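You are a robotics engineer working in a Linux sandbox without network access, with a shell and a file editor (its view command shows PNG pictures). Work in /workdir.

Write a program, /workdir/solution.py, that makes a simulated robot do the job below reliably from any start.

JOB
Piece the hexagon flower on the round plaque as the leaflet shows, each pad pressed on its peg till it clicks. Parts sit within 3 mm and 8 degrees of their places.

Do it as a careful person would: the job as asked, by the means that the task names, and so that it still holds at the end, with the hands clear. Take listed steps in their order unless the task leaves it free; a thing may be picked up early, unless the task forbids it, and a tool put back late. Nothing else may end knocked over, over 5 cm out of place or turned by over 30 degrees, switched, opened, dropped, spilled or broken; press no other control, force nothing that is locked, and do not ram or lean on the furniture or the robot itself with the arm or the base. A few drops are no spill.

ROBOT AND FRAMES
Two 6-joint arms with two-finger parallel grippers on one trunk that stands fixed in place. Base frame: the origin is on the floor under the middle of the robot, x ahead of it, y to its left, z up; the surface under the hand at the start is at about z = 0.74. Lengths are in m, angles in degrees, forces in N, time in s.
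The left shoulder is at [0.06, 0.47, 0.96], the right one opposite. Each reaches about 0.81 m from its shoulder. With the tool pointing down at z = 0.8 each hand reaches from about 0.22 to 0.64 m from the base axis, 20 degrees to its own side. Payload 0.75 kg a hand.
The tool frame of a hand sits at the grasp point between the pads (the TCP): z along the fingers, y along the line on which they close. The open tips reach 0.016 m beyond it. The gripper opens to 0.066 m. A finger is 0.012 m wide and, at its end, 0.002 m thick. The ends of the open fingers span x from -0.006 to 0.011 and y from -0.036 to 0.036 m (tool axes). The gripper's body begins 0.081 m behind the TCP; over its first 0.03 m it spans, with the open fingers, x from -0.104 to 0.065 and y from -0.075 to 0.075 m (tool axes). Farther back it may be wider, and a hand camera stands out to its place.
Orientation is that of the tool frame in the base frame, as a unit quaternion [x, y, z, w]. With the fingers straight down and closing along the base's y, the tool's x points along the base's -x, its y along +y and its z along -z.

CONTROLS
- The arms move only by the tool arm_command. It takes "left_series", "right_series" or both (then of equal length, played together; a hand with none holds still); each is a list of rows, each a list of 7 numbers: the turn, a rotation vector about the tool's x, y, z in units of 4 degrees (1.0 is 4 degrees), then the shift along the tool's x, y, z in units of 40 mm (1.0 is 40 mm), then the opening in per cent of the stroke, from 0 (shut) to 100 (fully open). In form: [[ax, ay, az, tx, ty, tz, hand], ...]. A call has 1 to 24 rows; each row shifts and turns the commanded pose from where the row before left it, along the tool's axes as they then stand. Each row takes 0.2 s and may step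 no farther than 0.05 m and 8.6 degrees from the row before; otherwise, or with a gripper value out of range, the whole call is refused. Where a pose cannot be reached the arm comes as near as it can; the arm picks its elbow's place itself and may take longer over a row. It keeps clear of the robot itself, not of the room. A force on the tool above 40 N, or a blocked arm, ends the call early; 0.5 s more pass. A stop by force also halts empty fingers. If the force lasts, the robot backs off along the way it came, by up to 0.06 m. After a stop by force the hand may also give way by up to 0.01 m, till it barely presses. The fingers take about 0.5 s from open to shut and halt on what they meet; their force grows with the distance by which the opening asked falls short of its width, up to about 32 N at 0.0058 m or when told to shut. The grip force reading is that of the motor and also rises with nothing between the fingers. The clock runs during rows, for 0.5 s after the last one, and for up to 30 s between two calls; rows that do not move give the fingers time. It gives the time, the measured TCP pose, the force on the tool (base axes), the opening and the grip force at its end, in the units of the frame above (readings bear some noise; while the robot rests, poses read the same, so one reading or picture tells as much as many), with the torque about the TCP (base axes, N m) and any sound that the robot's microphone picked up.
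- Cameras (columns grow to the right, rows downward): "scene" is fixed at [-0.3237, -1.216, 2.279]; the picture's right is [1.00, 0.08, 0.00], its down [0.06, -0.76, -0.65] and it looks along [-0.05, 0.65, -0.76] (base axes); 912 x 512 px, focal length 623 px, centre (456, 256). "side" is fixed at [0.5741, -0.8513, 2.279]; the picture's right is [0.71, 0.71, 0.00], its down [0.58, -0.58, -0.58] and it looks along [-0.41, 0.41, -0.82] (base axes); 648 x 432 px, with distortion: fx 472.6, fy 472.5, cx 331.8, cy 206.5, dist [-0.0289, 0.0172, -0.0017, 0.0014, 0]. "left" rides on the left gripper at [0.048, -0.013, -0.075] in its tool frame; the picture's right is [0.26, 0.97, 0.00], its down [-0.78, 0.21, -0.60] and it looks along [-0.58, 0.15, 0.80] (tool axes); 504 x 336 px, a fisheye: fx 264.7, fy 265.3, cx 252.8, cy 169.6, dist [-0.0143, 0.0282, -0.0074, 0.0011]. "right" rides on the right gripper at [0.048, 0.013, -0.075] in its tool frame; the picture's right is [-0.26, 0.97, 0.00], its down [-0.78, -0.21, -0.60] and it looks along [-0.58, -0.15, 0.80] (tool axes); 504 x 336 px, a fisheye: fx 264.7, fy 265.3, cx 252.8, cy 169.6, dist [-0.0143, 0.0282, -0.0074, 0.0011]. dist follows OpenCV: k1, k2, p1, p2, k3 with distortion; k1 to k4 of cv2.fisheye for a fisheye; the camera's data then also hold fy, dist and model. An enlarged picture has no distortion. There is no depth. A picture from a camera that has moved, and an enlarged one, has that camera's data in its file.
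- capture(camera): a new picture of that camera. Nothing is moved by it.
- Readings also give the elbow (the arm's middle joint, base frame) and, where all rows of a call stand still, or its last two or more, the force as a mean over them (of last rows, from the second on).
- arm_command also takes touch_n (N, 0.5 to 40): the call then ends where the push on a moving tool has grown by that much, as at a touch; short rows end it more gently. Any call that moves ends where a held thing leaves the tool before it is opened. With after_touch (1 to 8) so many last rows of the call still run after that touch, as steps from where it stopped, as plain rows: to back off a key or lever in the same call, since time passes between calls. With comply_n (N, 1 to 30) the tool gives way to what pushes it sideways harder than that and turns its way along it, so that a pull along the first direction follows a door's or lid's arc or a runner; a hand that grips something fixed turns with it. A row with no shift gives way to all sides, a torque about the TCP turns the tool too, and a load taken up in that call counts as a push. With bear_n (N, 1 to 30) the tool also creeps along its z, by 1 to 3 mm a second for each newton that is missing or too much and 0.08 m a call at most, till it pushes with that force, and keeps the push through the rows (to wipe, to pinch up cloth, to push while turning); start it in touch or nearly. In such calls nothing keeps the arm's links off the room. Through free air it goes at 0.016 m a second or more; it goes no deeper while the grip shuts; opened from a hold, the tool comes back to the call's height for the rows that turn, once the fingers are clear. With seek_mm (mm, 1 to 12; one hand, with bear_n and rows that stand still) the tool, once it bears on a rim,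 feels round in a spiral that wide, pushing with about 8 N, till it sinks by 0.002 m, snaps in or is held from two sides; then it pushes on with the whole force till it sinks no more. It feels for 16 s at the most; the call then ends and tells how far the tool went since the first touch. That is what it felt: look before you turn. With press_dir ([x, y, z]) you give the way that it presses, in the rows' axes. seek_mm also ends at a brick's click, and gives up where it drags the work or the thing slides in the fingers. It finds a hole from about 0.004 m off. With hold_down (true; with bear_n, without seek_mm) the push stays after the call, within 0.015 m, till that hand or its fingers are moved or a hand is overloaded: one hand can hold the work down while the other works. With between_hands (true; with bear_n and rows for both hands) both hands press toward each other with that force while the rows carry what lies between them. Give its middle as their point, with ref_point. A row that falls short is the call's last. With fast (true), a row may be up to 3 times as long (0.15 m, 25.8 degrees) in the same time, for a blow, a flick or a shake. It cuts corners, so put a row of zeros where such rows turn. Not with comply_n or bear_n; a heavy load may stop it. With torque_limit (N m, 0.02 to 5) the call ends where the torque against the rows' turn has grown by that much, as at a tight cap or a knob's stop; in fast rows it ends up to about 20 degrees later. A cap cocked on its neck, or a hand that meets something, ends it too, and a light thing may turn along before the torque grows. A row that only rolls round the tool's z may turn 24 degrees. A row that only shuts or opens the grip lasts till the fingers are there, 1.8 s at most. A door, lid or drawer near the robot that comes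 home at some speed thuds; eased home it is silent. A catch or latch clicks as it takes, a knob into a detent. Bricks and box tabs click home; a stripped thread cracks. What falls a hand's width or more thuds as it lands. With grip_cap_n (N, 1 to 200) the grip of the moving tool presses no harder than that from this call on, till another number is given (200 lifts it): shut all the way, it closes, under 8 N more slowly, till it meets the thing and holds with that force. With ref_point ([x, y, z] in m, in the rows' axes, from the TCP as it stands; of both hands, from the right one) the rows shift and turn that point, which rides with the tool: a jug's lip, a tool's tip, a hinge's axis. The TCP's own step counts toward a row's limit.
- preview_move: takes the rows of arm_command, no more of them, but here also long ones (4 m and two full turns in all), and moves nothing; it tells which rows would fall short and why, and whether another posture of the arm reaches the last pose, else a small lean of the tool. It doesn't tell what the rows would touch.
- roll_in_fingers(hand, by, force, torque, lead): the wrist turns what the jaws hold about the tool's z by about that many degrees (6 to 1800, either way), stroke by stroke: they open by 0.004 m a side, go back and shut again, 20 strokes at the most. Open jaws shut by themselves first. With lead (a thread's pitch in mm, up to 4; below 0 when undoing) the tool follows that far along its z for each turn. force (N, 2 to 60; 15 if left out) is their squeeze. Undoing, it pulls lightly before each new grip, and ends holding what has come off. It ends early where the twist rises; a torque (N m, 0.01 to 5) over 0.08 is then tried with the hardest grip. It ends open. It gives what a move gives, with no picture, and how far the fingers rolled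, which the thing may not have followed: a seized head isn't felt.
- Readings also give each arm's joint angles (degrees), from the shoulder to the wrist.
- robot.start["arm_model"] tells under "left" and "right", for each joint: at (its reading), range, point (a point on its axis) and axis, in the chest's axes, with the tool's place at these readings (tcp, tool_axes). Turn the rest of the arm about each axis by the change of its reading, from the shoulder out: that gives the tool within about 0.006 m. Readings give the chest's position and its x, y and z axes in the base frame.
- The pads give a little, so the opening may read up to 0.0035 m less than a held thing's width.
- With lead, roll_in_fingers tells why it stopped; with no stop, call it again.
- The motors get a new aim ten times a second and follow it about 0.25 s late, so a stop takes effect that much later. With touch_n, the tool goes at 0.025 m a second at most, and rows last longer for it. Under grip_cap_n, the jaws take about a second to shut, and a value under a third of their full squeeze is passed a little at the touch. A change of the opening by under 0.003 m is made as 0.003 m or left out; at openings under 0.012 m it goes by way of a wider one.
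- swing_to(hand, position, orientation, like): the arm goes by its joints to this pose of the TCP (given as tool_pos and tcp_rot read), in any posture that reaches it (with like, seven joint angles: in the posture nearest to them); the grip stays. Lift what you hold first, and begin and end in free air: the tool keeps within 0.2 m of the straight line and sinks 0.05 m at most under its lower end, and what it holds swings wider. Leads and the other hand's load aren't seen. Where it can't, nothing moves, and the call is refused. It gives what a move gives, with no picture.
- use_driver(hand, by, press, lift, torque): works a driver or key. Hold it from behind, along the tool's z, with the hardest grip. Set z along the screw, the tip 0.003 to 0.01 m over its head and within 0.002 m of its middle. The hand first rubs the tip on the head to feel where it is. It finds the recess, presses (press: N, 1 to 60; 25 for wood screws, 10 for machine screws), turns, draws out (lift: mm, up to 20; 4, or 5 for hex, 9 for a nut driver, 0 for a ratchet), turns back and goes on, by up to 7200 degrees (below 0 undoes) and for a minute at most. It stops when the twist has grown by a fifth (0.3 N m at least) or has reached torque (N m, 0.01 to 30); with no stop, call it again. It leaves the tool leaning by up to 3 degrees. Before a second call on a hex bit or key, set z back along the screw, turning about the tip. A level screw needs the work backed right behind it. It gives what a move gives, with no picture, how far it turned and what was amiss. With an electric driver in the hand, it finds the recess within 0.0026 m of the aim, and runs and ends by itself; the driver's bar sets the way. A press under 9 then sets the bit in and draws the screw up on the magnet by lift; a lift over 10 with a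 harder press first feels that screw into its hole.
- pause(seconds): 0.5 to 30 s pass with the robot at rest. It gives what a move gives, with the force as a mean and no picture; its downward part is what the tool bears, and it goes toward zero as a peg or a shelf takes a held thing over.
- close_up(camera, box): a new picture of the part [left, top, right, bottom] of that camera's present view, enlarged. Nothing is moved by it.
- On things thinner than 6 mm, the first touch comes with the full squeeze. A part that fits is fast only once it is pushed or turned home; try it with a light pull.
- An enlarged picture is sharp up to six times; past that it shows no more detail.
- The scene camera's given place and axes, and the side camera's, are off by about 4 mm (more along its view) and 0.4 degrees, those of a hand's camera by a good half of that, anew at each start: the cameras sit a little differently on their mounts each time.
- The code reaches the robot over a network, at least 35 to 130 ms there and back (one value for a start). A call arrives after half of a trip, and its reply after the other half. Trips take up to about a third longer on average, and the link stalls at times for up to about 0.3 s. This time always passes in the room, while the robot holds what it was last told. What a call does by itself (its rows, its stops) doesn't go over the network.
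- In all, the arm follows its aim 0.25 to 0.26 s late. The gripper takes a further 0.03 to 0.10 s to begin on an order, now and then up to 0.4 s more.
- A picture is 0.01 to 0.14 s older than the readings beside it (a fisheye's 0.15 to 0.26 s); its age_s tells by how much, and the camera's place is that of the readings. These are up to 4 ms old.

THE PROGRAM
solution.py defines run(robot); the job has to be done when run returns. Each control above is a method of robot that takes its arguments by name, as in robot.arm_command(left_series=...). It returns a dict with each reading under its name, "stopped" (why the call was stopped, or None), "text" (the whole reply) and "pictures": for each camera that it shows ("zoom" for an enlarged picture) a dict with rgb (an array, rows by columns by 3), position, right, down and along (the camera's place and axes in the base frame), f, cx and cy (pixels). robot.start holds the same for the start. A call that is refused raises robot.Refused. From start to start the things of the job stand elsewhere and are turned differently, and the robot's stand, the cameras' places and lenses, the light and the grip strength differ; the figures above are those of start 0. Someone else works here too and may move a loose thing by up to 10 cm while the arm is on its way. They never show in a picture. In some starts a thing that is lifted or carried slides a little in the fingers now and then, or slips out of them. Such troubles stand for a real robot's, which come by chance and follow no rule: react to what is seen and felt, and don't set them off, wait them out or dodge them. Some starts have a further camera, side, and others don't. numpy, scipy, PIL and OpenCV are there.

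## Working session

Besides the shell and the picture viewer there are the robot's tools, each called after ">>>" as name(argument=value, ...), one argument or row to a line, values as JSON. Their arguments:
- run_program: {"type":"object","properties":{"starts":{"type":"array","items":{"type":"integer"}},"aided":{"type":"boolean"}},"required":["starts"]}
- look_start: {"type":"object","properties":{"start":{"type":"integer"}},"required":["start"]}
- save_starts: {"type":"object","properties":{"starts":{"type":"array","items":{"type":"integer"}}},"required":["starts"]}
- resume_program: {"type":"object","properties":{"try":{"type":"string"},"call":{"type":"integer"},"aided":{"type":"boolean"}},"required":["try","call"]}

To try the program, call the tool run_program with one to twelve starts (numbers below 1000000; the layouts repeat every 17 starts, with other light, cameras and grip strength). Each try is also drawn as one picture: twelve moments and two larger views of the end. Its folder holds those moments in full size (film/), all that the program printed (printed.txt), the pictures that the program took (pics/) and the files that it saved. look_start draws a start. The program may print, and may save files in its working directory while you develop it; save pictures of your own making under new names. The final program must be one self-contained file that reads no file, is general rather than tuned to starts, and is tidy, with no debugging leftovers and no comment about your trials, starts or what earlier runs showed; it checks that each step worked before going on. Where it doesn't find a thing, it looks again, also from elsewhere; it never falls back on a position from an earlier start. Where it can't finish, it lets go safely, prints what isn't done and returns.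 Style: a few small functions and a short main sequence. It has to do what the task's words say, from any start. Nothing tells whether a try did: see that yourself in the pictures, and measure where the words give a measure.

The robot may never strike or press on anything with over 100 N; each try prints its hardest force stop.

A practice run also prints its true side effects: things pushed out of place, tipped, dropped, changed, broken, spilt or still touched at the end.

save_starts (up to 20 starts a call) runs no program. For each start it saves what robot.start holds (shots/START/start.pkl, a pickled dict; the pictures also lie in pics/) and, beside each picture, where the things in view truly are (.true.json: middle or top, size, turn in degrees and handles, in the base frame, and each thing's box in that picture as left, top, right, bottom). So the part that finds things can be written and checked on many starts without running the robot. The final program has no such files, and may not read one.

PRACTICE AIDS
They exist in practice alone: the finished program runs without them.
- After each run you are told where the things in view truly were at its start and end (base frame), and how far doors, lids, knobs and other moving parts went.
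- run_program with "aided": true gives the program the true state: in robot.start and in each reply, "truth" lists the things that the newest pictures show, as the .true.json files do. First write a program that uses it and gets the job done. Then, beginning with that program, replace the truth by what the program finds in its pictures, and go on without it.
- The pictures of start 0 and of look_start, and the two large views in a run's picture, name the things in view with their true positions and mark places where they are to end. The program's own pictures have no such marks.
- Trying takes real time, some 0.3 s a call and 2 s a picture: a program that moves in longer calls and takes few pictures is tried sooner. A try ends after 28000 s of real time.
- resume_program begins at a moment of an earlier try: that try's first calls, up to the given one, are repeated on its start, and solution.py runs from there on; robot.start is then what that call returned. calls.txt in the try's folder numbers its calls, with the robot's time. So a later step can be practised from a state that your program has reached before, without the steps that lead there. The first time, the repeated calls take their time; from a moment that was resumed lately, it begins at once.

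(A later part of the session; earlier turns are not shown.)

```bash
cd /workdir; cat src/5_job.py
```

```text
# ---------------------------------------------------------------- the job

# The ways to hold a knob, in the pad's frame. A tilted hand reaches farther.
GRASPS = np.array([[tool((0, 0, 0.002 + 0.005 * abs(np.sin(np.radians(tilt)))), yaw, tilt) @ pose(place=-TIP)
                    for yaw in range(0, 360, 15)] for tilt in (-18, -10, 0, 8, 15, 21, 26, 31, 36)])
FRONT = np.array([-0.104, 0, -0.095, 1])  # the part of the hand that stands out farthest, in tool axes
BACK = np.array([(0.035, 0, -0.113, 1), (0.014, 0.051, -0.077, 1), (0.014, -0.051, -0.077, 1),
                 (-0.012, 0.052, -0.061, 1), (-0.012, -0.052, -0.061, 1)])  # the parts that come near the trunk
TRUNK_FRONT = 0.21  # the x that these parts should stay ahead of
LOOK_HEIGHT = 0.07
RELAY_COST = 4
SURVEY_ARCS = [(0.29, 0.96, -25, None), (0.45, 1.03, -12, [142, 40, 362, 260])]  # radius, height, tilt, box to enlarge
SURVEY_SHIFTS = [(0, 0), (-0.04, 8), (0.02, 4), (-0.02, 12)]  # in radius and bearing, from one survey to the next

Move = namedtuple('Move', 'cost hand pad grasp site spot')
Sight = namedtuple('Sight', 'hand view pads support plaque')


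class Job:
    """What is known of the things, and the steps that are done with them."""

    def __init__(self, robot):
        self.hands = [Hand(robot, side) for side in ('left', 'right')]
        self.hand = None  # the hand that is out over the table
        self.held = None  # the pad in that hand, with its pose in tool axes
        self.plaque, self.plaques = None, {}  # its pose, and where each hand last saw it
        self.filled = {}  # how each seated pad is turned, by its site
        self.pads, self.spots = [], []  # loose pads, and places that pads have left
        self.lost = None  # where a pad last fell or went missing
        self.leaflet = np.inf  # the foot of the leaflet's stand lies no nearer than this x
        self.unsure, self.surveys, self.mishaps = True, 0, 0

    def next_sites(self):
        """The empty sites of the leaflet's present step."""
        empty = [site for site in range(len(SITES)) if site not in self.filled]
        return [site for site in empty if COLOURS[site] == COLOURS[empty[0]]]

    def next_pads(self):
        """The best seen pads for those sites."""
        sites = self.next_sites()
        return sorted((pad for pad in self.pads if pad.colour == COLOURS[sites[0]]), key=lambda pad: -pad.score)[:len(sites)]

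    def on_plaque(self, T):
        return apart(T, self.plaque) < PLAQUE_RADIUS + 0.015

    def free_spots(self):
        return [spot for spot in self.spots
                if not self.on_plaque(spot) and all(apart(spot, pad.pose) > 0.06 for pad in self.pads)]

    def park(self, hand):
        hand.send([raised(hand.aim, max(0, 0.9 - hand.aim[2, 3]))])
        hand.travel(tool(hand.arm.shoulder * [1, 0.95, 1] + [0.26, 0, 0.02]))

    def use(self, hand):
        if self.hand not in (None, hand):
            self.park(self.hand)
        self.hand, self.plaque = hand, self.plaques.get(hand, self.plaque)

    # ---- finding things

    def sweep(self, hand):
        """Leads the hand in along a near arc and back along a far one. Yields each view, its pads and its plaque."""
        farther, first = SURVEY_SHIFTS[self.surveys % len(SURVEY_SHIFTS)]
        bearings = np.arange(4 + first, -70, -17) * np.sign(hand.arm.shoulder[1])
        for (radius, height, tilt, box), way in zip(SURVEY_ARCS, (bearings, bearings[::-1])):
            for bearing in way:
                turned = pose((0, 0, bearing), hand.arm.shoulder * [1, 1, 0]) @ pose(place=(radius + farther, 0, 0))
                hand.travel(turned @ tool((0, 0, height), 0, tilt))
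                view, middle = hand.look(box), turned @ pose(place=(0.1, 0, PAD_TOP))
                pads = find_pads(view, middle, 0.28)
                if len(pads) > 2:
                    fix = hand.level(view, np.median([pad.pose[:3, 2] for pad in pads], axis=0))
                    pads = [pad._replace(pose=fix @ pad.pose) for pad in pads]
                yield Sight(hand, view, pads, *find_plaque(view, middle, pads, self.filled))

    def survey(self):
        """Looks over the whole table with both hands, each time from other places."""
        sights = []
        for hand in sorted(self.hands, key=lambda hand: hand is not self.hand):
            self.use(hand)
            hand.grip = OPEN
            sights += self.sweep(hand)
        self.surveys += 1
        clear = sorted((sight for sight in sights if sight.support > 45), key=lambda sight: sight.support)
        if not clear:
            raise Mishap('the plaque was not found')
        self.plaque = clear[-1].plaque
        self.plaques = {sight.hand: sight.plaque for sight in clear if abs(heading(inv(self.plaque) @ sight.plaque)) < 15}
        self.leaflet = min(self.leaflet, self.plaque[0, 3] + PLAQUE_RADIUS + 0.04)
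        self.pads = [pad for pad in self.pads if not self.on_plaque(pad.pose)]
        loose = [pad for sight in sights for pad in self.loose_pads(sight.view, sight.pads)]
        for pad in sorted(loose, key=lambda pad: pad.score):
            self.note(pad)
        self.unsure = False

    def search(self):
        """Looks closely at the place where a pad was lost."""
        place, colour = pose(place=(*self.lost[:2, 3], PAD_TOP)), COLOURS[self.next_sites()[0]]
        move = self.best_move(Pad(place, colour, 0), spot=place)
        self.use(move.hand)
        self.hand.grip = OPEN
        self.hand.travel(drawn_back(place @ move.grasp, 0.1))
        view = self.hand.look()
        for pad in self.loose_pads(view, find_fallen_pads(view, place, colour))[:1]:
            self.note(pad)

    def loose_pads(self, view, pads):
        """Those of the pads in a picture that are not seated on the plaque, the best seen first."""
        plaque = locate_plaque(view, self.plaque, self.filled) if any(self.on_plaque(pad.pose) for pad in pads) else None

        def unseated(pad):
            seats = [plaque @ seat(site) for site in self.filled if COLOURS[site] == pad.colour]
            return all(norm(gap(pad.pose, S)[:3]) > 0.018 if pad.score > GOOD else view.beside(pad.pose, S) > 0.018
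                       for S in seats)

        return [pad for pad in sorted(pads, key=lambda pad: -pad.score)
                if not self.on_plaque(pad.pose) or (plaque is not None and pad.score > 20 and unseated(pad))]

    def note(self, pad):
        self.forget(pad)
        self.pads.append(pad)

    def forget(self, pad):
        self.pads = [other for other in self.pads if apart(other.pose, pad.pose) > 0.042 or other.colour != pad.colour]

    def look_at_pad(self, known):
        """Finds the pad again from close by."""
        view = self.hand.look()
        pads = [pad for pad in find_pads(view, known.pose, 0.05) + [fit_pad(view, known.pose, known.colour)]
                if pad and pad.score > FAIR and pad.colour == known.colour and apart(pad.pose, known.pose) < 0.035]
        pads = self.loose_pads(view, pads)
        self.forget(known)
        if not pads:
            self.lost, self.unsure = known.pose, True
            raise Mishap(f'a {known.colour} pad is not where it was')
        T = pads[0].pose
        T = T @ pose((0, 0, 180 * round(heading(inv(T) @ known.pose) / 180)))
        if lean(known.pose) < 5 and lean(T) < 7:
            T = self.hand.level(view, T[:3, 2]) @ T
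        self.note(known._replace(pose=T))
        if abs(heading(inv(T) @ known.pose)) > 20:
            raise Mishap(f'a {known.colour} pad has turned')
        return known._replace(pose=T)

    def sees_plaque(self, view):
        plaque = locate_plaque(view, self.plaque, self.filled)
        if plaque is None or lean(plaque) > 14:
            return False
        self.plaque = self.plaques[self.hand] = self.hand.level(view, plaque[:3, 2]) @ plaque
        return True

    def hover(self, goal):
        """Finds the plaque again from above the goal, else from higher up. Gives the view that shows it."""
        for height in (LOOK_HEIGHT, 0.13):
            self.hand.travel(drawn_back(goal, height))
            view = self.hand.look()
            if self.sees_plaque(view):
                return view
        self.unsure = True
        raise Mishap('the plaque is not where it was')

    def look_at_held(self, view):
        """Measures how the pad lies in the fingers now."""
        hand, colour = self.hand, self.held.colour
        for swings in ((0,), (-24, -12, 12, 24)):
            planes = [hand.at @ pose((0, swing, 0), (0, 0, 0.008)) @ pose(place=(0, 0, -0.008)) @ self.held.pose for swing in swings]
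            guesses = [(0, planes[0])] + [guess for T in planes for guess in match_dots(view, T, colour, 8, 3, turn=30)]
            pad = best_pad(view, guesses, colour, 6)
            if hand.holding and pad and pad.score > 9 and abs((inv(hand.at) @ pad.pose)[1, 3]) < 0.003:
                self.held = pad._replace(pose=inv(hand.at) @ pad.pose)
                return
        raise Mishap(f'the {colour} pad is not well in the fingers')

    # ---- planning

    def costs(self, hand, tools, site=None):
        """How ill these tool poses suit the hand, the room around it and, at a site, its camera's view of the plaque."""
        front, back = tools @ FRONT, (tools @ BACK.T)[..., 0, :].min(-1)
        cost = (hand.arm.awkwardness(tools) + ((TRUNK_FRONT - back) / 0.007).clip(0) ** 2
                + ((front[..., 0] - self.leaflet - 0.5 * (front[..., 2] - PAD_TOP)) / 0.015).clip(0) ** 2)
        if site is not None:
            outward = self.plaque[:3, :3] @ SITES[site] / norm(SITES[-1])
            cost += 2 * (tools[..., :3, 0] @ outward + 0.2).clip(0) ** 2
        return cost

    def best_move(self, pad, site=None, spot=None):
        """The best hand and grasp to bring the pad to a site or a spot. After mishaps, chance has a say in it."""
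        goal, moves = spot if site is None else self.plaque @ seat(site), []
        for hand in self.hands:
            put = self.costs(hand, goal @ GRASPS, site).reshape(len(GRASPS), 6, -1).min(1)
            cost = self.costs(hand, pad.pose @ GRASPS) + np.tile(put, 6) + self.mishaps * np.random.rand(*GRASPS.shape[:2])
            moves.append(Move(cost.min(), hand, pad, GRASPS.reshape(-1, 4, 4)[cost.argmin()], site, spot))
        return min(moves, key=lambda move: move.cost)

    def plan(self):
        """Shares the pads out among the sites, by way of a spot where need be, and gives the move to begin with."""
        pads, sites, spots = self.next_pads(), self.next_sites(), self.free_spots()
        onward = [[RELAY_COST + lean(spot) / 3 + self.best_move(Pad(spot, None, 0), site).cost for spot in spots]
                  for site in sites]
        moves = []
        for pad in pads:
            relays = [self.best_move(pad, spot=spot) for spot in spots]
            moves.append([min([self.best_move(pad, site)]
                              + [move._replace(cost=move.cost + cost) for move, cost in zip(relays, costs)],
                              key=lambda move: move.cost) for site, costs in zip(sites, onward)])
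        costs = np.reshape([[min(move.cost, 100) for move in row] for row in moves], (len(pads), len(sites)))
        chosen = [moves[i][j] for i, j in zip(*linear_sum_assignment(costs)) if costs[i, j] < 100]
        if not chosen:
            self.unsure = True
            raise Mishap(f'no {COLOURS[sites[0]]} pad can be brought to its peg')
        return min(chosen, key=lambda move: move.cost - 100 * self.on_plaque(move.pad.pose))

    def easiest_turn(self, goal, site=None):
        """By how many sixths of a turn the held pad is best turned at the goal, and what that costs."""
        tools = np.array([goal @ pose((0, 0, 60 * sixths)) @ inv(self.held.pose) for sixths in range(6)])
        costs = self.costs(self.hand, tools, site)
        return int(costs.argmin()), costs.min()

    # ---- handling pads

    def take(self, hand, pad, grasp):
        self.use(hand)
        hand.grip = AJAR
        hand.travel(drawn_back(pad.pose @ grasp, LOOK_HEIGHT))
        pad = self.look_at_pad(pad)
        hand.travel(raised(pad.pose @ grasp, 0.04), step=0.02)
        hand.settle(raised(pad.pose @ grasp, 0.026), 0.002)
        pad = self.look_at_pad(pad)
        goal = pad.pose @ grasp
        if not (hand.settle(raised(goal, 0.017), 0.0015) and hand.lower(goal) and hand.settle(goal, 0.001)):
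            raise Mishap(f'the {hand.side} hand does not get to the knob')
        hand.set_grip(SHUT)
        if not hand.holding:
            hand.set_grip(AJAR)
            raise Mishap('the fingers missed the knob')
        self.forget(pad)
        self.held = pad._replace(pose=inv(grasp))
        if lean(pad.pose) < 15 and all(apart(pad.pose, spot) > 0.03 for spot in self.spots):
            self.spots.append(pad.pose)
        hand.send([raised(hand.aim, LOOK_HEIGHT)], step=0.02)

    def let_go(self, rise):
        self.hand.set_grip(AJAR)
        self.held = None
        self.hand.send([raised(self.hand.aim, rise)], step=0.02)

    def set_down(self, spot):
        """Lays the held pad on a spot, after a look at whether that is still free."""
        hand = self.hand
        goal = spot @ pose((0, 0, 60 * self.easiest_turn(spot)[0])) @ inv(self.held.pose)
        hand.travel(drawn_back(goal, LOOK_HEIGHT))
        pads = [pad for pad in find_pads(hand.look(), spot, 0.08) if pad.pose[2, 3] < spot[2, 3] + 0.02]
        if any(apart(pad.pose, spot) < 0.055 for pad in pads):
            self.spots = [other for other in self.spots if other is not spot]
            raise Mishap('the spot for the pad is not free')
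        hand.travel(raised(goal, 0.045), step=0.02)
        hand.settle(raised(goal, 0.025), 0.002)
        hand.lower(raised(goal, -0.03))
        self.note(self.held._replace(pose=hand.at @ self.held.pose))
        self.let_go(LOOK_HEIGHT)

    def press(self, goal):
        """Lowers the held pad between its neighbours onto the peg and presses ever harder. True once it clicks."""
        hand = self.hand
        hand.clicked = False
        if hand.settle(raised(goal, 0.016), 0.001) and any(hand.lower(goal) for _ in range(3)):
            aim = hand.aim
            for force in (8, 15, 21, 26, 31, 35, 39):
                if hand.clicked or not hand.send([hand.pushing(aim, force)], step=0.008):
                    break
            hand.send([aim], step=0.015)
        return hand.clicked

    def put_on_peg(self, site):
        hand, sixths = self.hand, self.easiest_turn(self.plaque @ seat(site), site)[0]

        def goal():
            return self.plaque @ seat(site, sixths) @ inv(self.held.pose)

        for _ in range(6):
            self.look_at_held(self.hover(goal()))
            if self.costs(hand, goal()) == np.inf:
                raise Mishap('the peg is out of reach')
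            hand.travel(raised(goal(), 0.04), step=0.02)
            hand.settle(raised(goal(), 0.022), 0.002)
            view = hand.look()
            if self.sees_plaque(view):
                self.look_at_held(view)
                if apart(hand.at, goal()) < 0.007 and self.press(goal()):
                    return self.confirm(site, sixths, goal())
            hand.send([raised(hand.aim, 0.04)], step=0.02)
        raise Mishap('the pad does not click')

    def confirm(self, site, sixths, goal):
        """Lets go of the pad that has clicked, and checks by sight that it sits in its place."""
        self.let_go(0.035)
        self.filled[site] = sixths
        for height in (0, 0.03):
            view = self.hover(drawn_back(goal, height))
            pad = refine_pad(view, self.plaque @ seat(site, sixths), COLOURS[site], 10)
            if pad and norm(gap(pad.pose, self.plaque @ seat(site))[:3]) < 0.003:
                return
        del self.filled[site]
        self.unsure = True
        raise Mishap('the pad does not sit on its peg')

    def recover(self):
        """Gets the working hand empty and up. It lays what it holds on a spot, else on whatever is below."""
        hand = self.hand
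        hand.send([raised(hand.aim, max(0, 0.85 - hand.aim[2, 3]))], step=0.02, rest=2)
        for _ in range(3):
            if self.held and hand.holding and self.free_spots():
                try:
                    self.set_down(min(self.free_spots(), key=lambda spot: self.easiest_turn(spot)[1] + lean(spot) / 3))
                except Mishap as mishap:
                    print(mishap)
        if self.held:
            self.lost, self.unsure = hand.at @ self.held.pose, True
            if hand.holding:
                hand.lower(raised(hand.at, PEG_TOP - 0.03 - hand.at[2, 3]))
            self.let_go(LOOK_HEIGHT)

    def step(self):
        if self.unsure or not self.next_pads():
            self.survey()
        if self.lost is not None and len(self.next_pads()) < len(self.next_sites()):
            self.search()
        move = self.plan()
        self.take(move.hand, move.pad, move.grasp)
        if move.site is None:
            self.set_down(move.spot)
        else:
            self.put_on_peg(move.site)
            self.mishaps = 0


def run(robot):
    job = Job(robot)
    for hand in job.hands:
        job.park(hand)
    while job.next_sites() and job.mishaps < 14:
        try:
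            job.step()
        except Mishap as mishap:
            print(mishap)
            job.mishaps += 1
            job.recover()
    job.use(None)
    missing = [COLOURS[site] for site in range(len(SITES)) if site not in job.filled]
    print(f'Not done, still to be pressed on: {", ".join(missing)}' if missing else 'All pads are clicked home.')
```

```bash
cd /workdir; cat src/2_see.py src/3_plaque.py
```

```text
# ---------------------------------------------------------------- pictures

class View:
    """A picture from a hand's camera (a fisheye, or an enlarged part without distortion), with that camera's pose."""

    def __init__(self, picture, camera):
        self.lens, self.camera = picture, camera
        self.rgb = picture['rgb'].astype(np.float32)
        self.rgb *= max(1, 230 / np.percentile(self.rgb.max(-1), 99.5))

    def pixels(self, T, points):
        lens, X = self.lens, carry(inv(self.camera) @ T, points)
        radius = np.hypot(X[..., 0], X[..., 1]) + 1e-12
        angle = np.arctan2(radius, X[..., 2])
        bent = angle * np.polyval([*lens['dist'][::-1], 1], angle ** 2) if 'dist' in lens else np.tan(angle.clip(0, 1.5))
        return X[..., :2] * (bent / radius)[..., None] * [lens['f'], lens.get('fy', lens['f'])] + [lens['cx'], lens['cy']]

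    def inside(self, uv):
        return (uv > 3).all(-1) & (uv < np.array(self.rgb.shape[1::-1]) - 4).all(-1)

    def beside(self, A, B):
        """How far the line of sight to A passes from B."""
        a, b = A[:3, 3] - self.camera[:3, 3], B[:3, 3] - self.camera[:3, 3]
        return norm(np.cross(a, b)) / norm(a)

    def sample(self, uv, how=cv2.INTER_LINEAR):
        """The colours at a table of pixels."""
        return cv2.remap(self.rgb, np.float32(uv), None, how, borderMode=cv2.BORDER_REPLICATE).clip(0, 255)

    def patch(self, T, half, step):
        """The x-y plane of T as seen from straight above, and which of it the picture covers."""
        y, x = np.mgrid[-half:half + 1, -half:half + 1] * step
        uv = self.pixels(T, np.stack([x, y, 0 * x], -1))
        return self.sample(uv, cv2.INTER_CUBIC), self.inside(uv)

    def misses(self, T, points, uv):
        return (self.pixels(T, points) - uv).ravel()

    def hits(self, T, points, uv):
        """Which of the points the pose T puts on their pixels uv."""
        allowed = 0.15 + 0.0003 * self.lens['f'] / norm(carry(T, points) - self.camera[:3, 3], axis=1)
        return norm(self.pixels(T, points) - uv, axis=1) < allowed

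    def colour(self, T, points):
        uv = self.pixels(T, points)
        uv = uv[self.inside(uv)].round().astype(int)
        if not len(uv):
            return None
        r, g, b = np.median(self.rgb[uv[:, 1], uv[:, 0]], axis=0) + 1
        if r > 1.7 * g and g < 1.9 * b:
            return 'red'
        if g > 1.15 * r and g > 1.3 * b:
            return 'green'
        return 'yellow' if g > 2 * b else 'white'


def blur(image, sigma):
    return cv2.GaussianBlur(image, (0, 0), sigma)


def shade(rgb):
    return np.log(rgb + 20).mean(-1)


def hue(rgb):
    return np.log(rgb + 10) - np.log(rgb + 10).mean(-1, keepdims=True)


def peak(scores):
    """The top of a square score map, from its middle; None if it lies on the border or on a ridge."""
    j, i = np.unravel_index(scores.argmax(), scores.shape)
    if not 0 < min(i, j) <= max(i, j) < len(scores) - 1:
        return None
    c = scores[j - 1:j + 2, i - 1:i + 2]
    xx, yy, xy = c[1] @ [1, -2, 1], c[:, 1] @ [1, -2, 1], (c[0, 0] + c[2, 2] - c[0, 2] - c[2, 0]) / 4
    if xx * yy - xy ** 2 <= 0.1 * (xx + yy) ** 2:
        return None
    shift = np.linalg.solve([[xx, xy], [xy, yy]], [c[1, 0] - c[1, 2], c[0, 1] - c[2, 1]]) / 2
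    return [i, j] + shift.clip(-1, 1) - len(scores) // 2


# ---------------------------------------------------------------- seeing pads

def spottiness(rgb, step, colour):
    """How much each pixel stands out as a dot: dark on white pads, pale on the others."""
    level = -np.log(rgb[..., 0] + 20) if colour == 'white' else np.log(rgb[..., 2] + 20)
    return blur(level, 0.0008 / step) - blur(level, 0.002 / step)


def find_dots(view, T, colour, points, reach):
    """Those of the points on a pad that have a dot within reach, with the dots' pixels and strengths."""
    step, half = 0.0004, 82
    rgb, seen = view.patch(T, half, step)
    spots, light = spottiness(rgb, step, colour), blur(rgb.max(-1), 1) * seen
    k, found = round(reach / step), []
    for point in points:
        i, j = np.round(point[:2] / step).astype(int) + half
        window = spots[j - k:j + k + 1, i - k:i + k + 1]
        top = peak(window)
        if top is not None and window.max() > 0.008:
            x, y = top + [i, j]
            around = light[round(y) - 5:round(y) + 6, round(x) - 5:round(x) + 6]
            if around.min() > 0.62 * np.median(around):
                found.append([*point, (x - half) * step, (y - half) * step, 0, window.max()])
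    found = np.reshape(found, (-1, 7))
    return found[:, :3], view.pixels(T, found[:, 3:6]), found[:, 6]


def open_dots(view, T):
    """The dots that the knob does not hide from the camera."""
    eye = carry(inv(T), view.camera[:3, 3])
    top = eye[:2] * -KNOB_HEIGHT / max(eye[2] - KNOB_HEIGHT, 0.01)
    up = np.clip(DOTS[:, :2] @ top / (top @ top + 1e-12), 0, 1)
    return DOTS[norm(DOTS[:, :2] - np.outer(up, top), axis=1) > KNOB_RADIUS * (1 + 0.15 * up) + 0.0017]


def clear_dots(view, T, colour, reach):
    points, uv, strength = find_dots(view, T, colour, open_dots(view, T), reach)
    alike = abs(np.log(strength / np.median(strength))) < 0.9 if len(points) else []
    return points[alike], uv[alike], strength[alike]


def outline_score(view, T, uv):
    """How well a pad's outline at T runs along edges that have the pad's own hue (that at the pixels uv) inside."""
    corners = view.pixels(T, np.concatenate([CORNERS * PAD_WIDTH / 2 - [0, 0, down] for down in (0.0015, PAD_HEIGHT)]))
    ends = cv2.convexHull(corners.astype(np.float32))[:, 0]
    sides = np.roll(ends, -1, axis=0) - ends
    lengths, lines = norm(sides, axis=1), np.linspace(ends, ends + sides, 14)[1:-1]
    out = sides[:, ::-1] * [1, -1] / lengths[:, None] * 0.0009 * view.lens['f'] / norm(T[:3, 3] - view.camera[:3, 3])
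    inner, outer, own = view.sample(lines - out), view.sample(lines + out), np.median(hue(view.sample([uv]))[0], axis=0)
    alike = [np.exp(-(norm(hue(rgb) - own, axis=-1) / (0.06 + 0.4 * norm(own))) ** 2).mean(0) for rgb in (inner, outer)]
    edges = np.tanh(norm(np.median(np.log((inner + 15) / (outer + 15)), axis=0), axis=1) / 0.3)
    return np.average(20 * (alike[0] - alike[1]) + 30 * (edges - 0.6), weights=lengths)


def refine_pad(view, T, colour, least):
    """Fits a pad to its dots. A fitting outline counts for the fit; dots where the pad has none count against it."""
    for reach in (0.0028, 0.002, 0.0016):
        points, uv, strength = clear_dots(view, T, colour, reach)
        if len(points) < least:
            return None
        T = fit_pose(T, lambda T: view.misses(T, points, uv), 0.02)
    good = view.hits(T, points, uv)
    between = points[good] - np.sign(points[good]) * [DOT_PITCH / 2, 0, 0]
    if good.sum() < least or view.colour(T, between) != colour:
        return None
    full, stray = np.percentile(strength[good], 60), find_dots(view, T, colour, NO_DOTS, 0.0012)[2]
    dots = (strength[good] / full).clip(0, 1).sum() - ((stray / full).clip(0, 1) ** 2).sum()
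    return Pad(T, colour, dots + outline_score(view, T, view.pixels(T, between)))


def dot_stencil(angle):
    stencil, line = np.zeros((49, 49), np.float32), np.arange(-24, 25)
    for shift, weight in ((0, 1), (DOT_PITCH / 2, -0.5), (-DOT_PITCH / 2, -0.5)):
        for x, y, _ in 1000 * carry(pose((0, 0, angle)), DOTS + [shift, 0, 0]):
            stencil += weight * np.outer((1 - abs(line - y)).clip(0), (1 - abs(line - x)).clip(0))
    return stencil.ravel() / len(DOTS)


ANGLES = np.arange(-90, 90, 5)
STENCILS = np.array([dot_stencil(angle) for angle in ANGLES]).T
LEANS = 10 * HONEYCOMB  # rotation vectors


def match_dots(view, T, colour, slack, count, turn=90):
    """The likeliest poses of a pad in the plane of T, within slack (mm) and turn of it, each after its score."""
    rgb, seen = view.patch(T, 24 + slack, 0.001)
    spots = spottiness(rgb, 0.001, colour) * seen
    usual = np.median(abs(spots[slack + 4:-slack - 4, slack + 4:-slack - 4]))
    spots = np.tanh(spots / (1.5 * usual + 0.004)).astype(np.float32)
    windows = np.lib.stride_tricks.sliding_window_view(spots, (49, 49)).reshape(2 * slack + 1, -1, 49 * 49)
    scores = windows @ STENCILS * (abs(ANGLES) <= turn)
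    tops = np.argwhere((scores == ndimage.maximum_filter(scores, 5, mode='nearest')) & (scores > 0.3))
    return [(scores[j, i, a], T @ pose((0, 0, ANGLES[a]), ((i - slack) / 1000, (j - slack) / 1000, 0)))
            for j, i, a in sorted(tops, key=lambda top: -scores[tuple(top)])[:count]]


def best_pad(view, guesses, colour, least):
    fits = [refine_pad(view, T, colour, least) for _, T in guesses]
    return max(filter(None, fits), key=lambda pad: pad.score, default=None)


def fit_pad(view, T, colour):
    """The pad near T, which may lean or lie somewhat higher or lower."""
    pad = best_pad(view, match_dots(view, T, colour, 12, 2), colour, 12)
    if not pad or pad.score < GOOD:
        ray = (T[:3, 3] - view.camera[:3, 3]) / (view.camera[2, 3] - T[2, 3])
        planes = [T @ pose(turn) for turn in LEANS[1:19]] + [pose(place=ray * down) @ T for down in (-0.012, 0.012)]
        guesses = sorted((g for plane in planes for g in match_dots(view, plane, colour, 15, 1)), key=lambda g: -g[0])
        guesses = [g for g in guesses[:4] if g[0] > 0.6] + ([(0, pad.pose)] if pad else [])
        pad = best_pad(view, guesses, colour, 12)
    return pad and best_pad(view, [(0, pad.pose)] + match_dots(view, pad.pose, colour, 8, 3), colour, 12)


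def find_pads(view, middle, reach):
    """All the pads that the picture shows within reach of the pose middle."""
    half, plane = int(1000 * reach), pose(place=middle[:3, 3])
    rgb, seen = view.patch(plane, half, 0.001)
    level = blur(shade(rgb), 1.0)
    xx, yy, xy = (cv2.Sobel(level, -1, *order, ksize=3) for order in ((2, 0), (0, 2), (1, 1)))
    blobs = np.sqrt(np.maximum(0, xx * yy - xy ** 2 - 0.1 * (xx + yy) ** 2))
    dotted = blur(np.tanh(blobs / 0.05) * seen * (rgb.max(-1) > 50), 11)
    pads = []
    for j, i in np.argwhere((dotted == ndimage.maximum_filter(dotted, 35)) & (dotted > 0.08)):
        T = plane @ pose(place=((i - half) / 1000, (j - half) / 1000, 0))
        colour = view.colour(T, 0.6 * DOTS)
        pad = colour and fit_pad(view, T, colour)
        if pad and pad.score > FAIR and all(apart(pad.pose, other.pose) > 0.03 for other in pads):
            pads.append(pad)
    return pads


def find_fallen_pads(view, T, colour):
    """Fits of pads near T that may lie steeply or on top of other things, the best first."""
    planes = [raised(T, height) @ pose(turn) for height in (0, 0.012, 0.024, 0.036) for turn in LEANS]
    guesses = sorted((g for plane in planes for g in match_dots(view, plane, colour, 30, 2)), key=lambda g: -g[0])
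    pads = filter(None, (refine_pad(view, guess, colour, 12) for _, guess in guesses[:80]))
    return sorted((pad for pad in pads if pad.score > FAIR), key=lambda pad: -pad.score)


# ---------------------------------------------------------------- seeing the plaque

def peg_stencil(normal, eye, step):
    """The edges of a peg's chamfered top that lie across this normal, as seen from the point eye."""
    stencil, along = np.zeros((97, 97), np.uint8), np.array([-normal[1], normal[0]])
    for side, (half, depth) in product((1, -1), ((0.0052, 0), (0.007, 0.0018))):
        ends = half * (side * normal + np.outer([-0.5, 0.5], along))
        ends = (ends * eye[2] + eye[:2] * depth) / (eye[2] + depth)
        cv2.line(stencil, *np.round(16 * (ends / step + 48)).astype(int).tolist(), 255, 1, cv2.LINE_AA, 4)
    return stencil.astype(np.float32) / int(stencil.sum())


def find_peg(view, T, reach):
    """The pixel of the top of a bare peg within reach of T, or None."""
    if not view.inside(view.pixels(T, 0.009 * CORNERS)).all():
        return None
    step, k = 0.00025, int(reach / 0.00025)
    rgb = view.patch(T, 48 + k, step)[0]
    level, eye = blur(np.log(rgb + 20), 1.2), carry(inv(T), view.camera[:3, 3])
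    slope = np.stack([cv2.Sobel(level, -1, 1, 0), cv2.Sobel(level, -1, 0, 1)], -1)
    scores = 1
    for x, y, _ in CORNERS[:3] / norm(CORNERS[0]):
        edges = np.sqrt((norm(slope @ [x, y], axis=2) - norm(slope @ [-y, x], axis=2)).clip(0)).astype(np.float32)
        scores *= np.cbrt(cv2.matchTemplate(edges, peg_stencil(np.array([x, y]), eye, step), cv2.TM_CCORR).clip(1e-6))
    top = peak(scores)
    if top is None:
        return None
    i, j = np.round(top).astype(int) + k + 48
    r, g, b = np.median(rgb[j - 14:j + 15, i - 14:i + 15], axis=(0, 1))
    around = rgb[j - 40:j + 41, i - 40:i + 41]
    wooden = r > g > b and r > 1.3 * b and g > 1.1 * np.percentile(around[..., 1], 30)
    if wooden and np.percentile(around[..., 0], 3) > 0.3 * r:
        return view.pixels(T, [*top * step, 0])


def find_rim(view, T, reach):
    """Points that lie in line of sight with the plaque's outline, where brown ends within reach of the rim of T."""
    radii = PLAQUE_RADIUS + np.arange(-reach - 0.005, reach + 0.003, 0.0005)
    spokes = radii[:, None] * SPOKES[:, None] - [0, 0, PEG_HEIGHT]
    uv = view.pixels(T, spokes)
    rgb = view.sample(uv)
    brown, clear = hue(rgb) @ [1, -1, 0], view.inside(uv) & (rgb.max(-1) > 60)
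    slope = -ndimage.gaussian_filter1d(brown, 2, order=1)
    drop = np.roll(brown, 6, axis=1) - np.roll(brown, -6, axis=1)
    edges = (slope == ndimage.maximum_filter1d(slope, 13)) & (drop > 0.2) & (drop < 0.55) & (np.roll(brown, 6, axis=1) > 0.15)
    return carry(T, spokes[edges & ndimage.minimum_filter1d(clear, 13, mode='constant')])


def off_rim(view, T, rim):
    """How many mm the lines of sight through these points pass outside the chamfered rim of a plaque at T."""
    eye = carry(inv(T), view.camera[:3, 3]) + [0, 0, PEG_HEIGHT]
    rays = carry(inv(T), rim) + [0, 0, PEG_HEIGHT] - eye
    top, low = (norm((eye - rays * (eye[2] + depth) / rays[:, 2:])[:, :2], axis=1) for depth in (0, CHAMFER))
    return 1000 * (np.minimum(top + CHAMFER, low) - PLAQUE_RADIUS)


def by_rim(view, T):
    for reach in (0.02, 0.01, 0.004):
        rim = find_rim(view, T, reach)
        if len(rim) > 9:
            T = fit_pose(T, lambda T: off_rim(view, T, rim) * 0.002 / reach, np.repeat([0.1, 0.03], 3))
    return T


def refine_plaque(view, T, bare, filled, reach):
    """Fits the plaque to its rim, the bare sites' pegs and the filled sites' dots. Gives the support and the pose."""
    marks = [(SITES[site], find_peg(view, T @ pose(place=SITES[site]), reach), 5) for site in bare]
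    marks = [mark for mark in marks if mark[1] is not None]
    for site, sixths in filled.items():
        S = seat(site, sixths)
        if view.inside(view.pixels(T @ S, DOTS)).sum() > 3:
            points, uv, _ = clear_dots(view, T @ S, COLOURS[site], min(reach, 0.0028))
            marks += [(point, pixel, 1) for point, pixel in zip(carry(S, points), uv) if len(points) > 2]
    if len(marks) < 2:
        return 0, T
    points, uv, weights = map(np.array, zip(*marks))
    rim = find_rim(view, T, 0.004)
    T = fit_pose(T, lambda T: np.r_[view.misses(T, points, uv), 0.4 * off_rim(view, T, rim)], 0.05)
    return weights[view.hits(T, points, uv)].sum() + 0.5 * (abs(off_rim(view, T, rim)) < 1).sum(), T


def settle_plaque(view, guesses, filled):
    """The best supported pose of the plaque that any of the guesses leads to, with its support."""
    bare = [site for site in range(len(SITES)) if site not in filled]
    best = max((refine_plaque(view, T, bare, filled, 0.003) for T in guesses), key=lambda fit: fit[0], default=(0, None))
    for reach in (0.0025, 0.0018):
        best = refine_plaque(view, best[1], bare, filled, reach) if best[0] else best
    return best


def by_pegs(view, T, filled):
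    return refine_plaque(view, T, [site for site in range(len(SITES)) if site not in filled], {}, 0.01)[1]


def by_dots(view, T, filled):
    """The poses of the plaque that the clearest of its seated pads suggest, if it lies near T."""
    matches = [(score, P, site) for site, sixths in filled.items()
               if view.inside(view.pixels(T @ seat(site), DOTS)).sum() > 12
               for score, P in match_dots(view, T @ seat(site, sixths), COLOURS[site], 18, 1, turn=10)]
    for _, P, site in sorted(matches, key=lambda match: -match[0])[:4]:
        pad = fit_pad(view, P, COLOURS[site])
        yield (pad.pose if pad else P) @ inv(seat(site, filled[site]))


def by_pads(pads, T, filled):
    """The poses near T at which the plaque would have one of these pads at a filled site."""
    poses = [pad.pose @ inv(seat(site, sixths + flip)) for pad in pads for flip in (0, 3)
             for site, sixths in filled.items() if COLOURS[site] == pad.colour]
    return [P for P in poses if apart(P, T) < 0.03]


def rim_contrast(view, T, shifts):
    """For each shift of the plaque from T, how well the picture bears out its brown rim (0 to 1)."""
    brown, seen = [], True
    for radius, depth in ((PLAQUE_RADIUS - 0.005, PEG_HEIGHT), (PLAQUE_RADIUS + 0.01, 2 * PEG_HEIGHT)):
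        uv = view.pixels(T, np.array(shifts)[:, None] + radius * SPOKES - [0, 0, depth])
        rgb = view.sample(uv)
        brown.append(hue(rgb) @ [1, -1, 0])
        seen = seen & view.inside(uv) & (rgb.max(-1) > 65)
    return (np.tanh((brown[0] - brown[1]) / 0.15) * seen).sum(1) / seen.sum(1).clip(18)


def find_plaque(view, near, pads, filled, turn=180):
    """Searches the picture, which shows these pads, for the plaque, turned by turn at most. Gives support and pose."""
    plane = pose((0, 0, heading(near)), (*near[:2, 3], PEG_TOP))
    shifts = 0.005 * np.mgrid[-50:51, -50:51, :1].reshape(3, -1).T
    contrast, guesses = rim_contrast(view, plane, shifts), by_pads(pads, near, filled)
    if contrast.max() > 0.5:
        centre = by_rim(view, plane @ pose(place=shifts[contrast > contrast.max() - 0.03].mean(0)))
        guesses += by_pads(pads, centre, filled)
        guesses += [by_pegs(view, centre @ pose((0, 0, angle)), {}) for angle in range(-30, 30, 10) if len(filled) < 2]
    return settle_plaque(view, [T for T in guesses if abs(heading(inv(plane) @ T)) <= turn], filled)


def in_step(view, T, filled):
    """Whether the rim and the seated pads' colours suit the pose T better than any that is whole pegs away."""
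    colours = [sum(view.colour(T @ pose(place=shift) @ seat(site), DOTS + [DOT_PITCH / 2, 0, 0]) == COLOURS[site]
                   for site in filled if COLOURS[site] != 'white') for shift in SITES]
    return np.argmax(rim_contrast(view, T, SITES) + 0.15 * np.array(colours)) == 0


def locate_plaque(view, T, filled):
    """The plaque's pose, looked for near T first; None if the picture does not show it well."""
    R = by_rim(view, T)
    guesses = [T, by_pegs(view, R, filled), *by_dots(view, R, filled)]
    fits = [settle_plaque(view, guesses + [R @ pose((0, 0, angle)) for angle in (0, -3, 3, -6, 6)], filled)]
    if fits[0][0] < 50:
        fits.append(find_plaque(view, T, find_pads(view, T, 0.2), filled, turn=20))
    support, T = max(fits, key=lambda fit: fit[0])
    return T if support >= 35 and in_step(view, T, filled) else None
```

```bash
cd /workdir; cat dev/dbg.py dev/chaos.py dev/off.py dev/ed.py; ls runs | tail -20; ls runs/017_start20 | head; sed -n 1075,1100p runs/017_start20/calls.txt | cut -c1-300
```

```text
# ======== development instrumentation (not part of the final program)
import pickle, time, sys, traceback
np.set_printoptions(precision=1, suppress=True, linewidth=220)
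LOG = open('log.txt', 'w'); N = [0]; J = [None]; T0 = time.time(); STAT = dict(press=0, fail=0, stops=0, relays=0); LASTV = [None]
def log(*a): print(*a, file=LOG, flush=True)
def desc(T): return '%s%s' % ((T[:3, 3] * 1e3).round(1), np.r_[np.degrees(T[:2, 2]), heading(T)].round(1))
def wrap(cls, name, after=None, before=None):
    f = getattr(cls, name)
    def g(self, *a, **k):
        if before: before(self, *a, **k)
        r = f(self, *a, **k)
        if after: after(self, r, *a, **k)
        return r
    setattr(cls, name, g)
def _take(h, r, reply):
    h.reply = reply
    extra = [l for l in reply.get('text', '').split('\n') if l.startswith(('heard', 'stopped', 'row', 'left:', 'right:')) or 'short' in l]
    if extra and 'pictures' in reply and not reply['pictures']: log('      !!', reply['clock'], extra, 'F', reply[h.side + '_contact_force'])
    if reply.get('stopped'): STAT['stops'] += 1
wrap(Hand, 'take', _take)
def _look(h, v, *a):
    N[0] += 1; j = J[0]; LASTV[0] = v
    pic = {k: x for k, x in v.lens.items() if k != 'rgb'}
    ok, png = cv2.imencode('.png', v.lens['rgb'][..., ::-1]); open('%03d.png' % N[0], 'wb').write(png.tobytes())
    pickle.dump(dict(pic=pic, cam=v.camera, at=h.at, plaque=j.plaque, filled=dict(j.filled), held=j.held and tuple(j.held), pads=[tuple(p) for p in j.pads]), open('%03d.pkl' % N[0], 'wb'))
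    log('  look %03d' % N[0], h.side, 't=%.0f real=%.0f' % (h.reply['clock'], time.time() - T0), 'q', h.joints.round(0), 'skew', Rotation.from_matrix(h.skew[:3, :3]).as_rotvec(degrees=True))
wrap(Hand, 'look', _look)
wrap(Job, '__init__', lambda j, r, robot: J.__setitem__(0, j))
wrap(Job, 'survey', lambda j, r: log('SURVEY plaque', desc(j.plaque), len(j.pads), 'pads', *['\n     %s %.0f %s' % (p.colour, p.score, desc(p.pose)) for p in sorted(j.pads, key=lambda p: p.colour)]))
wrap(Job, 'search', lambda j, r: log('SEARCH', *[desc(p.pose) + ' %.0f' % p.score for p in j.next_pads() if apart(p.pose, j.lost) < 0.06]))
def _plan(j, m):
    STAT['relays'] += m.site is None
    log('PLAN', m.hand.side, m.pad.colour, desc(m.pad.pose), 'tilt %.0f' % lean(m.grasp), 'cost %.1f' % m.cost, 'site', m.site, '' if m.site is not None else desc(m.spot))
wrap(Job, 'plan', _plan)
wrap(Job, 'loose_pads', lambda j, r, v, p: setattr(j, 'lastscore', r[0].score if r else 0))
wrap(Job, 'look_at_pad', lambda j, r, k: log('    pad %.0f' % j.lastscore, desc(r.pose), 'moved', gap(k.pose, r.pose)[:3] * 1e3))
def _plq0(j, v): j.was = j.plaque
wrap(Job, 'sees_plaque', lambda j, r, v: log('    plaque', desc(j.plaque), 'moved', gap(j.was, j.plaque)[:3] * 1e3, 'support', STAT.get('sup'), '' if r else 'UNSEEN'), _plq0)
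def _held0(j, v): j.washeld = j.held.pose
wrap(Job, 'look_at_held', lambda j, r, v: log('    held %.0f' % j.held.score, desc(j.held.pose), 'change', desc(inv(j.washeld) @ j.held.pose)), _held0)
_sp = settle_plaque
def settle_plaque(*a):
    r = _sp(*a); STAT['sup'] = int(r[0]); return r
def _steer0(h, *a): h.nudges = getattr(h, 'nudges', 0) + 1; h.trace = getattr(h, 'trace', [])
wrap(Hand, 'steer', lambda h, r, T, drop, w: h.trace.append('%s%.1f,%.1f' % ('' if w else 'F', norm(h.miss(T)[:2]) * 1e3, -h.miss(T)[2] * 1e3)), _steer0)
def _settle0(h, *a, **k): h.nudges = 0; h.trace = []
wrap(Hand, 'settle', lambda h, r, T, *a, **k: log('      settle n=%d' % h.nudges, -h.miss(T)[:3] * 1e3, '%.1f deg' % np.degrees(norm(h.miss(T)[3:])), '' if r else 'UNSETTLED', ' '.join(h.trace) if not r or h.miss(T)[2] > 0.004 else ''), _settle0)
wrap(Hand, 'lower', lambda h, r, T: log('      lower', r, *h.trace), _settle0)
GOAL = [None]
wrap(Hand, 'pushing', None, lambda h, aim, force: log('      before %d N: off' % force, -h.miss(GOAL[0])[:3] * 1e3, 'F', h.reply[h.side + '_contact_force']))
def _press(j, r, goal):
    STAT['press'] += 1; STAT['fail'] += not r; log('    PRESS', r, 'off', -j.hand.miss(goal)[:3] * 1e3)
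    if not r:
        v = j.hand.look(); P = locate_plaque(v, j.plaque, j.filled); pad = refine_pad(v, j.hand.at @ j.held.pose, j.held.colour, 6)
        if P is not None and pad: log('    PERCH seen off', gap(P @ inv(j.plaque) @ goal @ j.held.pose, pad.pose)[:3] * 1e3, 'turn', np.degrees(gap(P @ inv(j.plaque) @ goal @ j.held.pose, pad.pose)[3:]), 'plaque moved', gap(j.plaque, P)[:3] * 1e3)
wrap(Job, 'press', _press, lambda j, goal: GOAL.__setitem__(0, goal))
def _confirm(j, r, site, sixths, goal):
    pad = refine_pad(LASTV[0], j.plaque @ seat(site, sixths), COLOURS[site], 10)
    log('    SEATED', site, desc(inv(j.plaque @ seat(site, sixths)) @ pad.pose))
wrap(Job, 'confirm', _confirm)
wrap(Job, 'recover', None, lambda j: log('RECOVER', repr(sys.exc_info()[1]), 'pic', N[0], 'width', j.hand.reply[j.hand.side + '_grip_width']))
_run = run
def run(robot):
    try: _run(robot)
    except Exception: log(traceback.format_exc()); print(traceback.format_exc()[-400:])
    print(STAT, 'pics', N[0], 'real %.0f' % (time.time() - T0))


# ======== practice only: lets go of some pads on the way to the plaque
TAKES = [0]; RNG = [None]
_take0 = Job.take
def _chaos_take(j, hand, pad, grasp):
    _take0(j, hand, pad, grasp); TAKES[0] += 1
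    if RNG[0] is None: RNG[0] = np.random.default_rng(int(1e4 * abs(j.plaque[1, 3])))
    if TAKES[0] in (3, 7, 12, 17):
        share = RNG[0].uniform(0.1, 1.0); T = hand.aim @ hand.skew; T[:2, 3] += share * (j.plaque[:2, 3] + RNG[0].uniform(-0.06, 0.06, 2) - T[:2, 3])
        try: hand.travel(T)
        except Mishap: pass
        log('DROP', pad.colour, desc(hand.at @ j.held.pose), 'share %.2f' % share)
        hand.set_grip(32); hand.set_grip(SHUT); hand.look()
        raise Mishap('dropped')
Job.take = _chaos_take
"""offline helpers: load(run, n) -> view, state"""
import pickle, glob, re, sys, cv2, numpy as np
src = ''.join(open(f).read() for f in sorted(glob.glob('/workdir/src/[1-5]_*.py')))
exec(src)
np.set_printoptions(precision=2, suppress=True, linewidth=220)
def rundir(run): return sorted(glob.glob('/workdir/runs/%s*' % run))[0]
def load(run, n):
    d = rundir(run)
    s = pickle.load(open('%s/%03d.pkl' % (d, n), 'rb'))
    pic = dict(s['pic'], rgb=cv2.imread('%s/%03d.png' % (d, n))[..., ::-1])
    return View(pic, s['cam']), s
def looks(run, key):
    """numbers of the looks whose next log line starts with key"""
    L = open(rundir(run) + '/log.txt').read().split('\n')
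    return [int(a.split()[1]) for a, b in zip(L, L[1:]) if a.startswith('  look') and re.match(key, b.strip())]
def desc(T): return '%s%s' % ((T[:3, 3] * 1e3).round(1), np.r_[np.degrees(T[:2, 2]), heading(T)].round(1))
def sub(f, a, b):
    s = open(f).read(); assert s.count(a) == 1, (f, a, s.count(a)); open(f, 'w').write(s.replace(a, b))
def cut(f, a, b, new):
    s = open(f).read(); i = s.index(a); j = s.index(b, i) if b else len(s); open(f, 'w').write(s[:i] + new + s[j:])
B, S, P, A, J, D = ['/workdir/' + f for f in ('src/1_base.py', 'src/2_see.py', 'src/3_plaque.py', 'src/4_arm.py', 'src/5_job.py', 'dev/dbg.py')]
015_start15
015_start17
015_start19
015_start22
015_start27
015_start28
015_start29
015_start9
016_start18
016_start20
016_start23
016_start24
016_start30
016_start31
017_start18
017_start20
017_start23
017_start24
017_start26
017_start32
001.pkl
001.png
002.pkl
002.png
003.pkl
003.png
004.pkl
004.png
005.pkl
005.png
1075 1701.8 s arm_command
1076 1702.6 s arm_command
1077 1703.4 s arm_command
1078 1704.2 s arm_command
1079 1705.0 s arm_command
1080 1705.8 s arm_command
1081 1706.6 s arm_command
1082 1707.4 s arm_command
1083 1708.6 s arm_command
1084 1709.9 s arm_command
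1085 1710.9 s arm_command
1086 1711.9 s arm_command
1087 1713.0 s arm_command
1088 1714.0 s arm_command
1089 1715.0 s arm_command
1090 1717.5 s arm_command
1091 1718.3 s arm_command
1092 1718.3 s capture
1093 1720.5 s arm_command
1094 1721.5 s arm_command
1095 1722.3 s arm_command
1096 1722.4 s capture
1097 1724.1 s arm_command
1098 1724.9 s arm_command
1099 1725.0 s capture
1100 1726.7 s arm_command
```

```bash
cd /workdir; grep -n "before 39" runs/017_start20/log.txt; n=$(grep -n "before 39" runs/017_start20/log.txt | head -1 | cut -d: -f1); sed -n "$((n-25)),$((n+25))p" runs/017_start20/log.txt | cut -c1-260; ls runs/017_start20 | grep -v -E '^[0-9]+\.(pkl|png)$'; head -c 1500 runs/017_start20/printed.txt
```

```text
618:      before 39 N: off [-0.2 -0.4 -0.5] F [11.6, 8.3, 28.0]
     white 39 [ 517.  -160.2  750.2][-0.8 -0.6 56. ]
PLAN right white [ 517.  -160.2  750.2][-0.8 -0.6 56. ] tilt 21 cost 2.2 site 11 
  look 193 right t=1675 real=2774 q [33. 28. 96.  2. 34. -9.] skew [-1.2 -0.   0.5]
    pad 35 [ 511.1 -156.9  752. ][ 0.   0.  57.3] moved [-5.8  3.3  1.8]
      settle n=1 [-0.2  1.7  1.4] 0.3 deg  
  look 194 right t=1678 real=2778 q [ 34.  38.  88.   4.  34. -11.] skew [-1.1 -0.1  0.4]
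    pad 27 [ 510.3 -157.1  752.4][-0.  -0.  57.2] moved [-0.9 -0.2  0.4]
      settle n=2 [-0.2 -1.1 -1.3] 1.3 deg  
      lower True 0.7,13.7 0.5,10.7 1.9,5.5 1.5,2.8
      settle n=1 [ 0.2  0.5 -0.1] 1.0 deg  
  look 195 right t=1690 real=2793 q [ 47.  44.  64. -14.  54.  33.] skew [-1.2  1.5  0.4]
    plaque [449.7 -13.2 763.5][  0.    0.  -54.8] moved [-5.8  2.6  1.5] support 69 
    held 21 [ 3.6 -0.3 18.2][-21.1   0.6 163.4] change [ 0.2 -0.4  1.5][0.8 0.4 0.4]
      settle n=2 [ 0.1 -0.9 -3.7] 0.3 deg  
  look 196 right t=1696 real=2805 q [ 45.  52.  58. -13.  50.  32.] skew [-1.   0.9  0.4]
    plaque [449.6 -13.3 763.4][  0.    0.  -54.8] moved [-0.2 -0.2 -0.1] support 49 
    held 19 [ 3.4 -0.3 18.6][-20.9   0.1 163. ] change [ 0.2  0.  -0.3][-0.3 -0.5  0.4]
      settle n=3 [ 0.2  0.1 -0.7] 1.4 deg  
      lower True 2.3,11.9 1.4,10.4 0.4,6.2 0.4,3.5 0.2,0.8
      before 8 N: off [-0.2 -0.1  0.8] F [-10.0, -10.2, 5.4]
      before 15 N: off [ 0.1 -0.1 -0.2] F [-1.6, -3.1, 11.5]
      before 21 N: off [ 0.2 -0.4 -0.1] F [6.4, 5.8, 15.1]
      before 26 N: off [ 0.2 -0.5 -0.1] F [7.4, 6.4, 19.9]
      before 31 N: off [ 0.1 -0.5 -0.2] F [7.8, 4.4, 23.5]
      before 35 N: off [-0.1 -0.5 -0.5] F [12.7, 9.7, 27.0]
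      before 39 N: off [-0.2 -0.4 -0.5] F [11.6, 8.3, 28.0]
    PRESS False off [32.4 17.8 73.1]
  look 197 right t=1718 real=2845 q [ 45.  49.  58. -15.  43.  33.] skew [-0.7  0.5  0.5]
  look 198 right t=1722 real=2851 q [ 46.  36.  67. -16.  47.  34.] skew [-0.7  0.5  0.5]
    plaque [449.6 -13.3 763.4][  0.    0.  -54.8] moved [0. 0. 0.] support 0 UNSEEN
  look 199 right t=1725 real=2856 q [ 48.  26.  72. -16.  51.  35.] skew [-0.7  0.6  0.5]
    plaque [449.6 -13.3 763.4][  0.    0.  -54.8] moved [0. 0. 0.] support 0 UNSEEN
RECOVER Mishap('the plaque is not where it was') pic 199 width 0.0154
  look 200 right t=1729 real=2862 q [ 33.  22.  96.  10.  28. -17.] skew [-0.8 -0.1  0.6]
      settle n=5 [-1.5 -0.  -8. ] 0.5 deg  F4.2,71.8 F1.5,40.2 7.2,11.4 F9.6,3.3 F1.5,-8.0
      lower False 1.5,47.4 0.7,45.9 0.8,45.8 1.7,45.1 3.0,45.5
  look 201 right t=1748 real=2886 q [-16.  -0. 116.   8.  82. -11.] skew [-1.2 -0.1 -0.4]
  look 202 right t=1754 real=2893 q [  1.  -4. 116.   5.  82.  -8.] skew [-1.2 -0.1 -0.3]
  look 203 right t=1758 real=2899 q [ 19.  -7. 117.   2.  82.  -5.] skew [-1.2 -0.  -0.3]
  look 204 right t=1762 real=2905 q [ 39.  -8. 118.  -3.  82.  -0.] skew [-2.6 -0.  -0.5]
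  look 205 right t=1769 real=2919 q [ 57.  -9. 120.  -5.  81.   3.] skew [-1.2  1.  -0.3]
  look 206 right t=1778 real=2939 q [58.  5. 83. -6. 90.  2.] skew [-1.3  1.8 -0.1]
  look 207 right t=1791 real=2959 q [39.  6. 81. -2. 92. -1.] skew [-1.6  0.5  0. ]
  look 208 right t=1799 real=2973 q [20.  8. 79.  2. 93. -4.] skew [-1.7  0.3  0. ]
  look 209 right t=1803 real=2978 q [ 1. 10. 78.  6. 93. -6.] skew [-1.7  0.2 -0. ]
  look 210 right t=1806 real=2982 q [-17.  14.  77.   9.  94.  -7.] skew [-1.7  0.1 -0.1]
  look 211 left t=1812 real=2987 q [-12.  -0. 115.   2.  91.  -1.] skew [-0.9  0.2 -0.4]
  look 212 left t=1819 real=2998 q [  4.  -0. 114.   2.  91.  -1.] skew [-0.9  0.2 -0.4]
  look 213 left t=1825 real=3008 q [ 21.  -0. 114.   2.  91.  -1.] skew [-0.9  0.2 -0.4]
  look 214 left t=1831 real=3016 q [ 38.  -0. 114.   1.  91.  -1.] skew [-0.9  0.2 -0.4]
  look 215 left t=1838 real=3025 q [ 55.  -0. 114.   1.  91.  -1.] skew [-0.4  0.3 -0.2]
calls.txt
film
film.png
log.txt
pics
printed.txt
solution.py
dropped
the pad does not click
dropped
dropped
dropped
the plaque is not where it was
the right hand does not get to the knob
the right hand does not get to the knob
the right hand does not get to the knob
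the plaque is not where it was
a white pad is not where it was
Not done, still to be pressed on: white, green, green, green, green, green, green
{'press': 13, 'fail': 1, 'stops': 0, 'relays': 0, 'sup': 173} pics 252 real 3477
```

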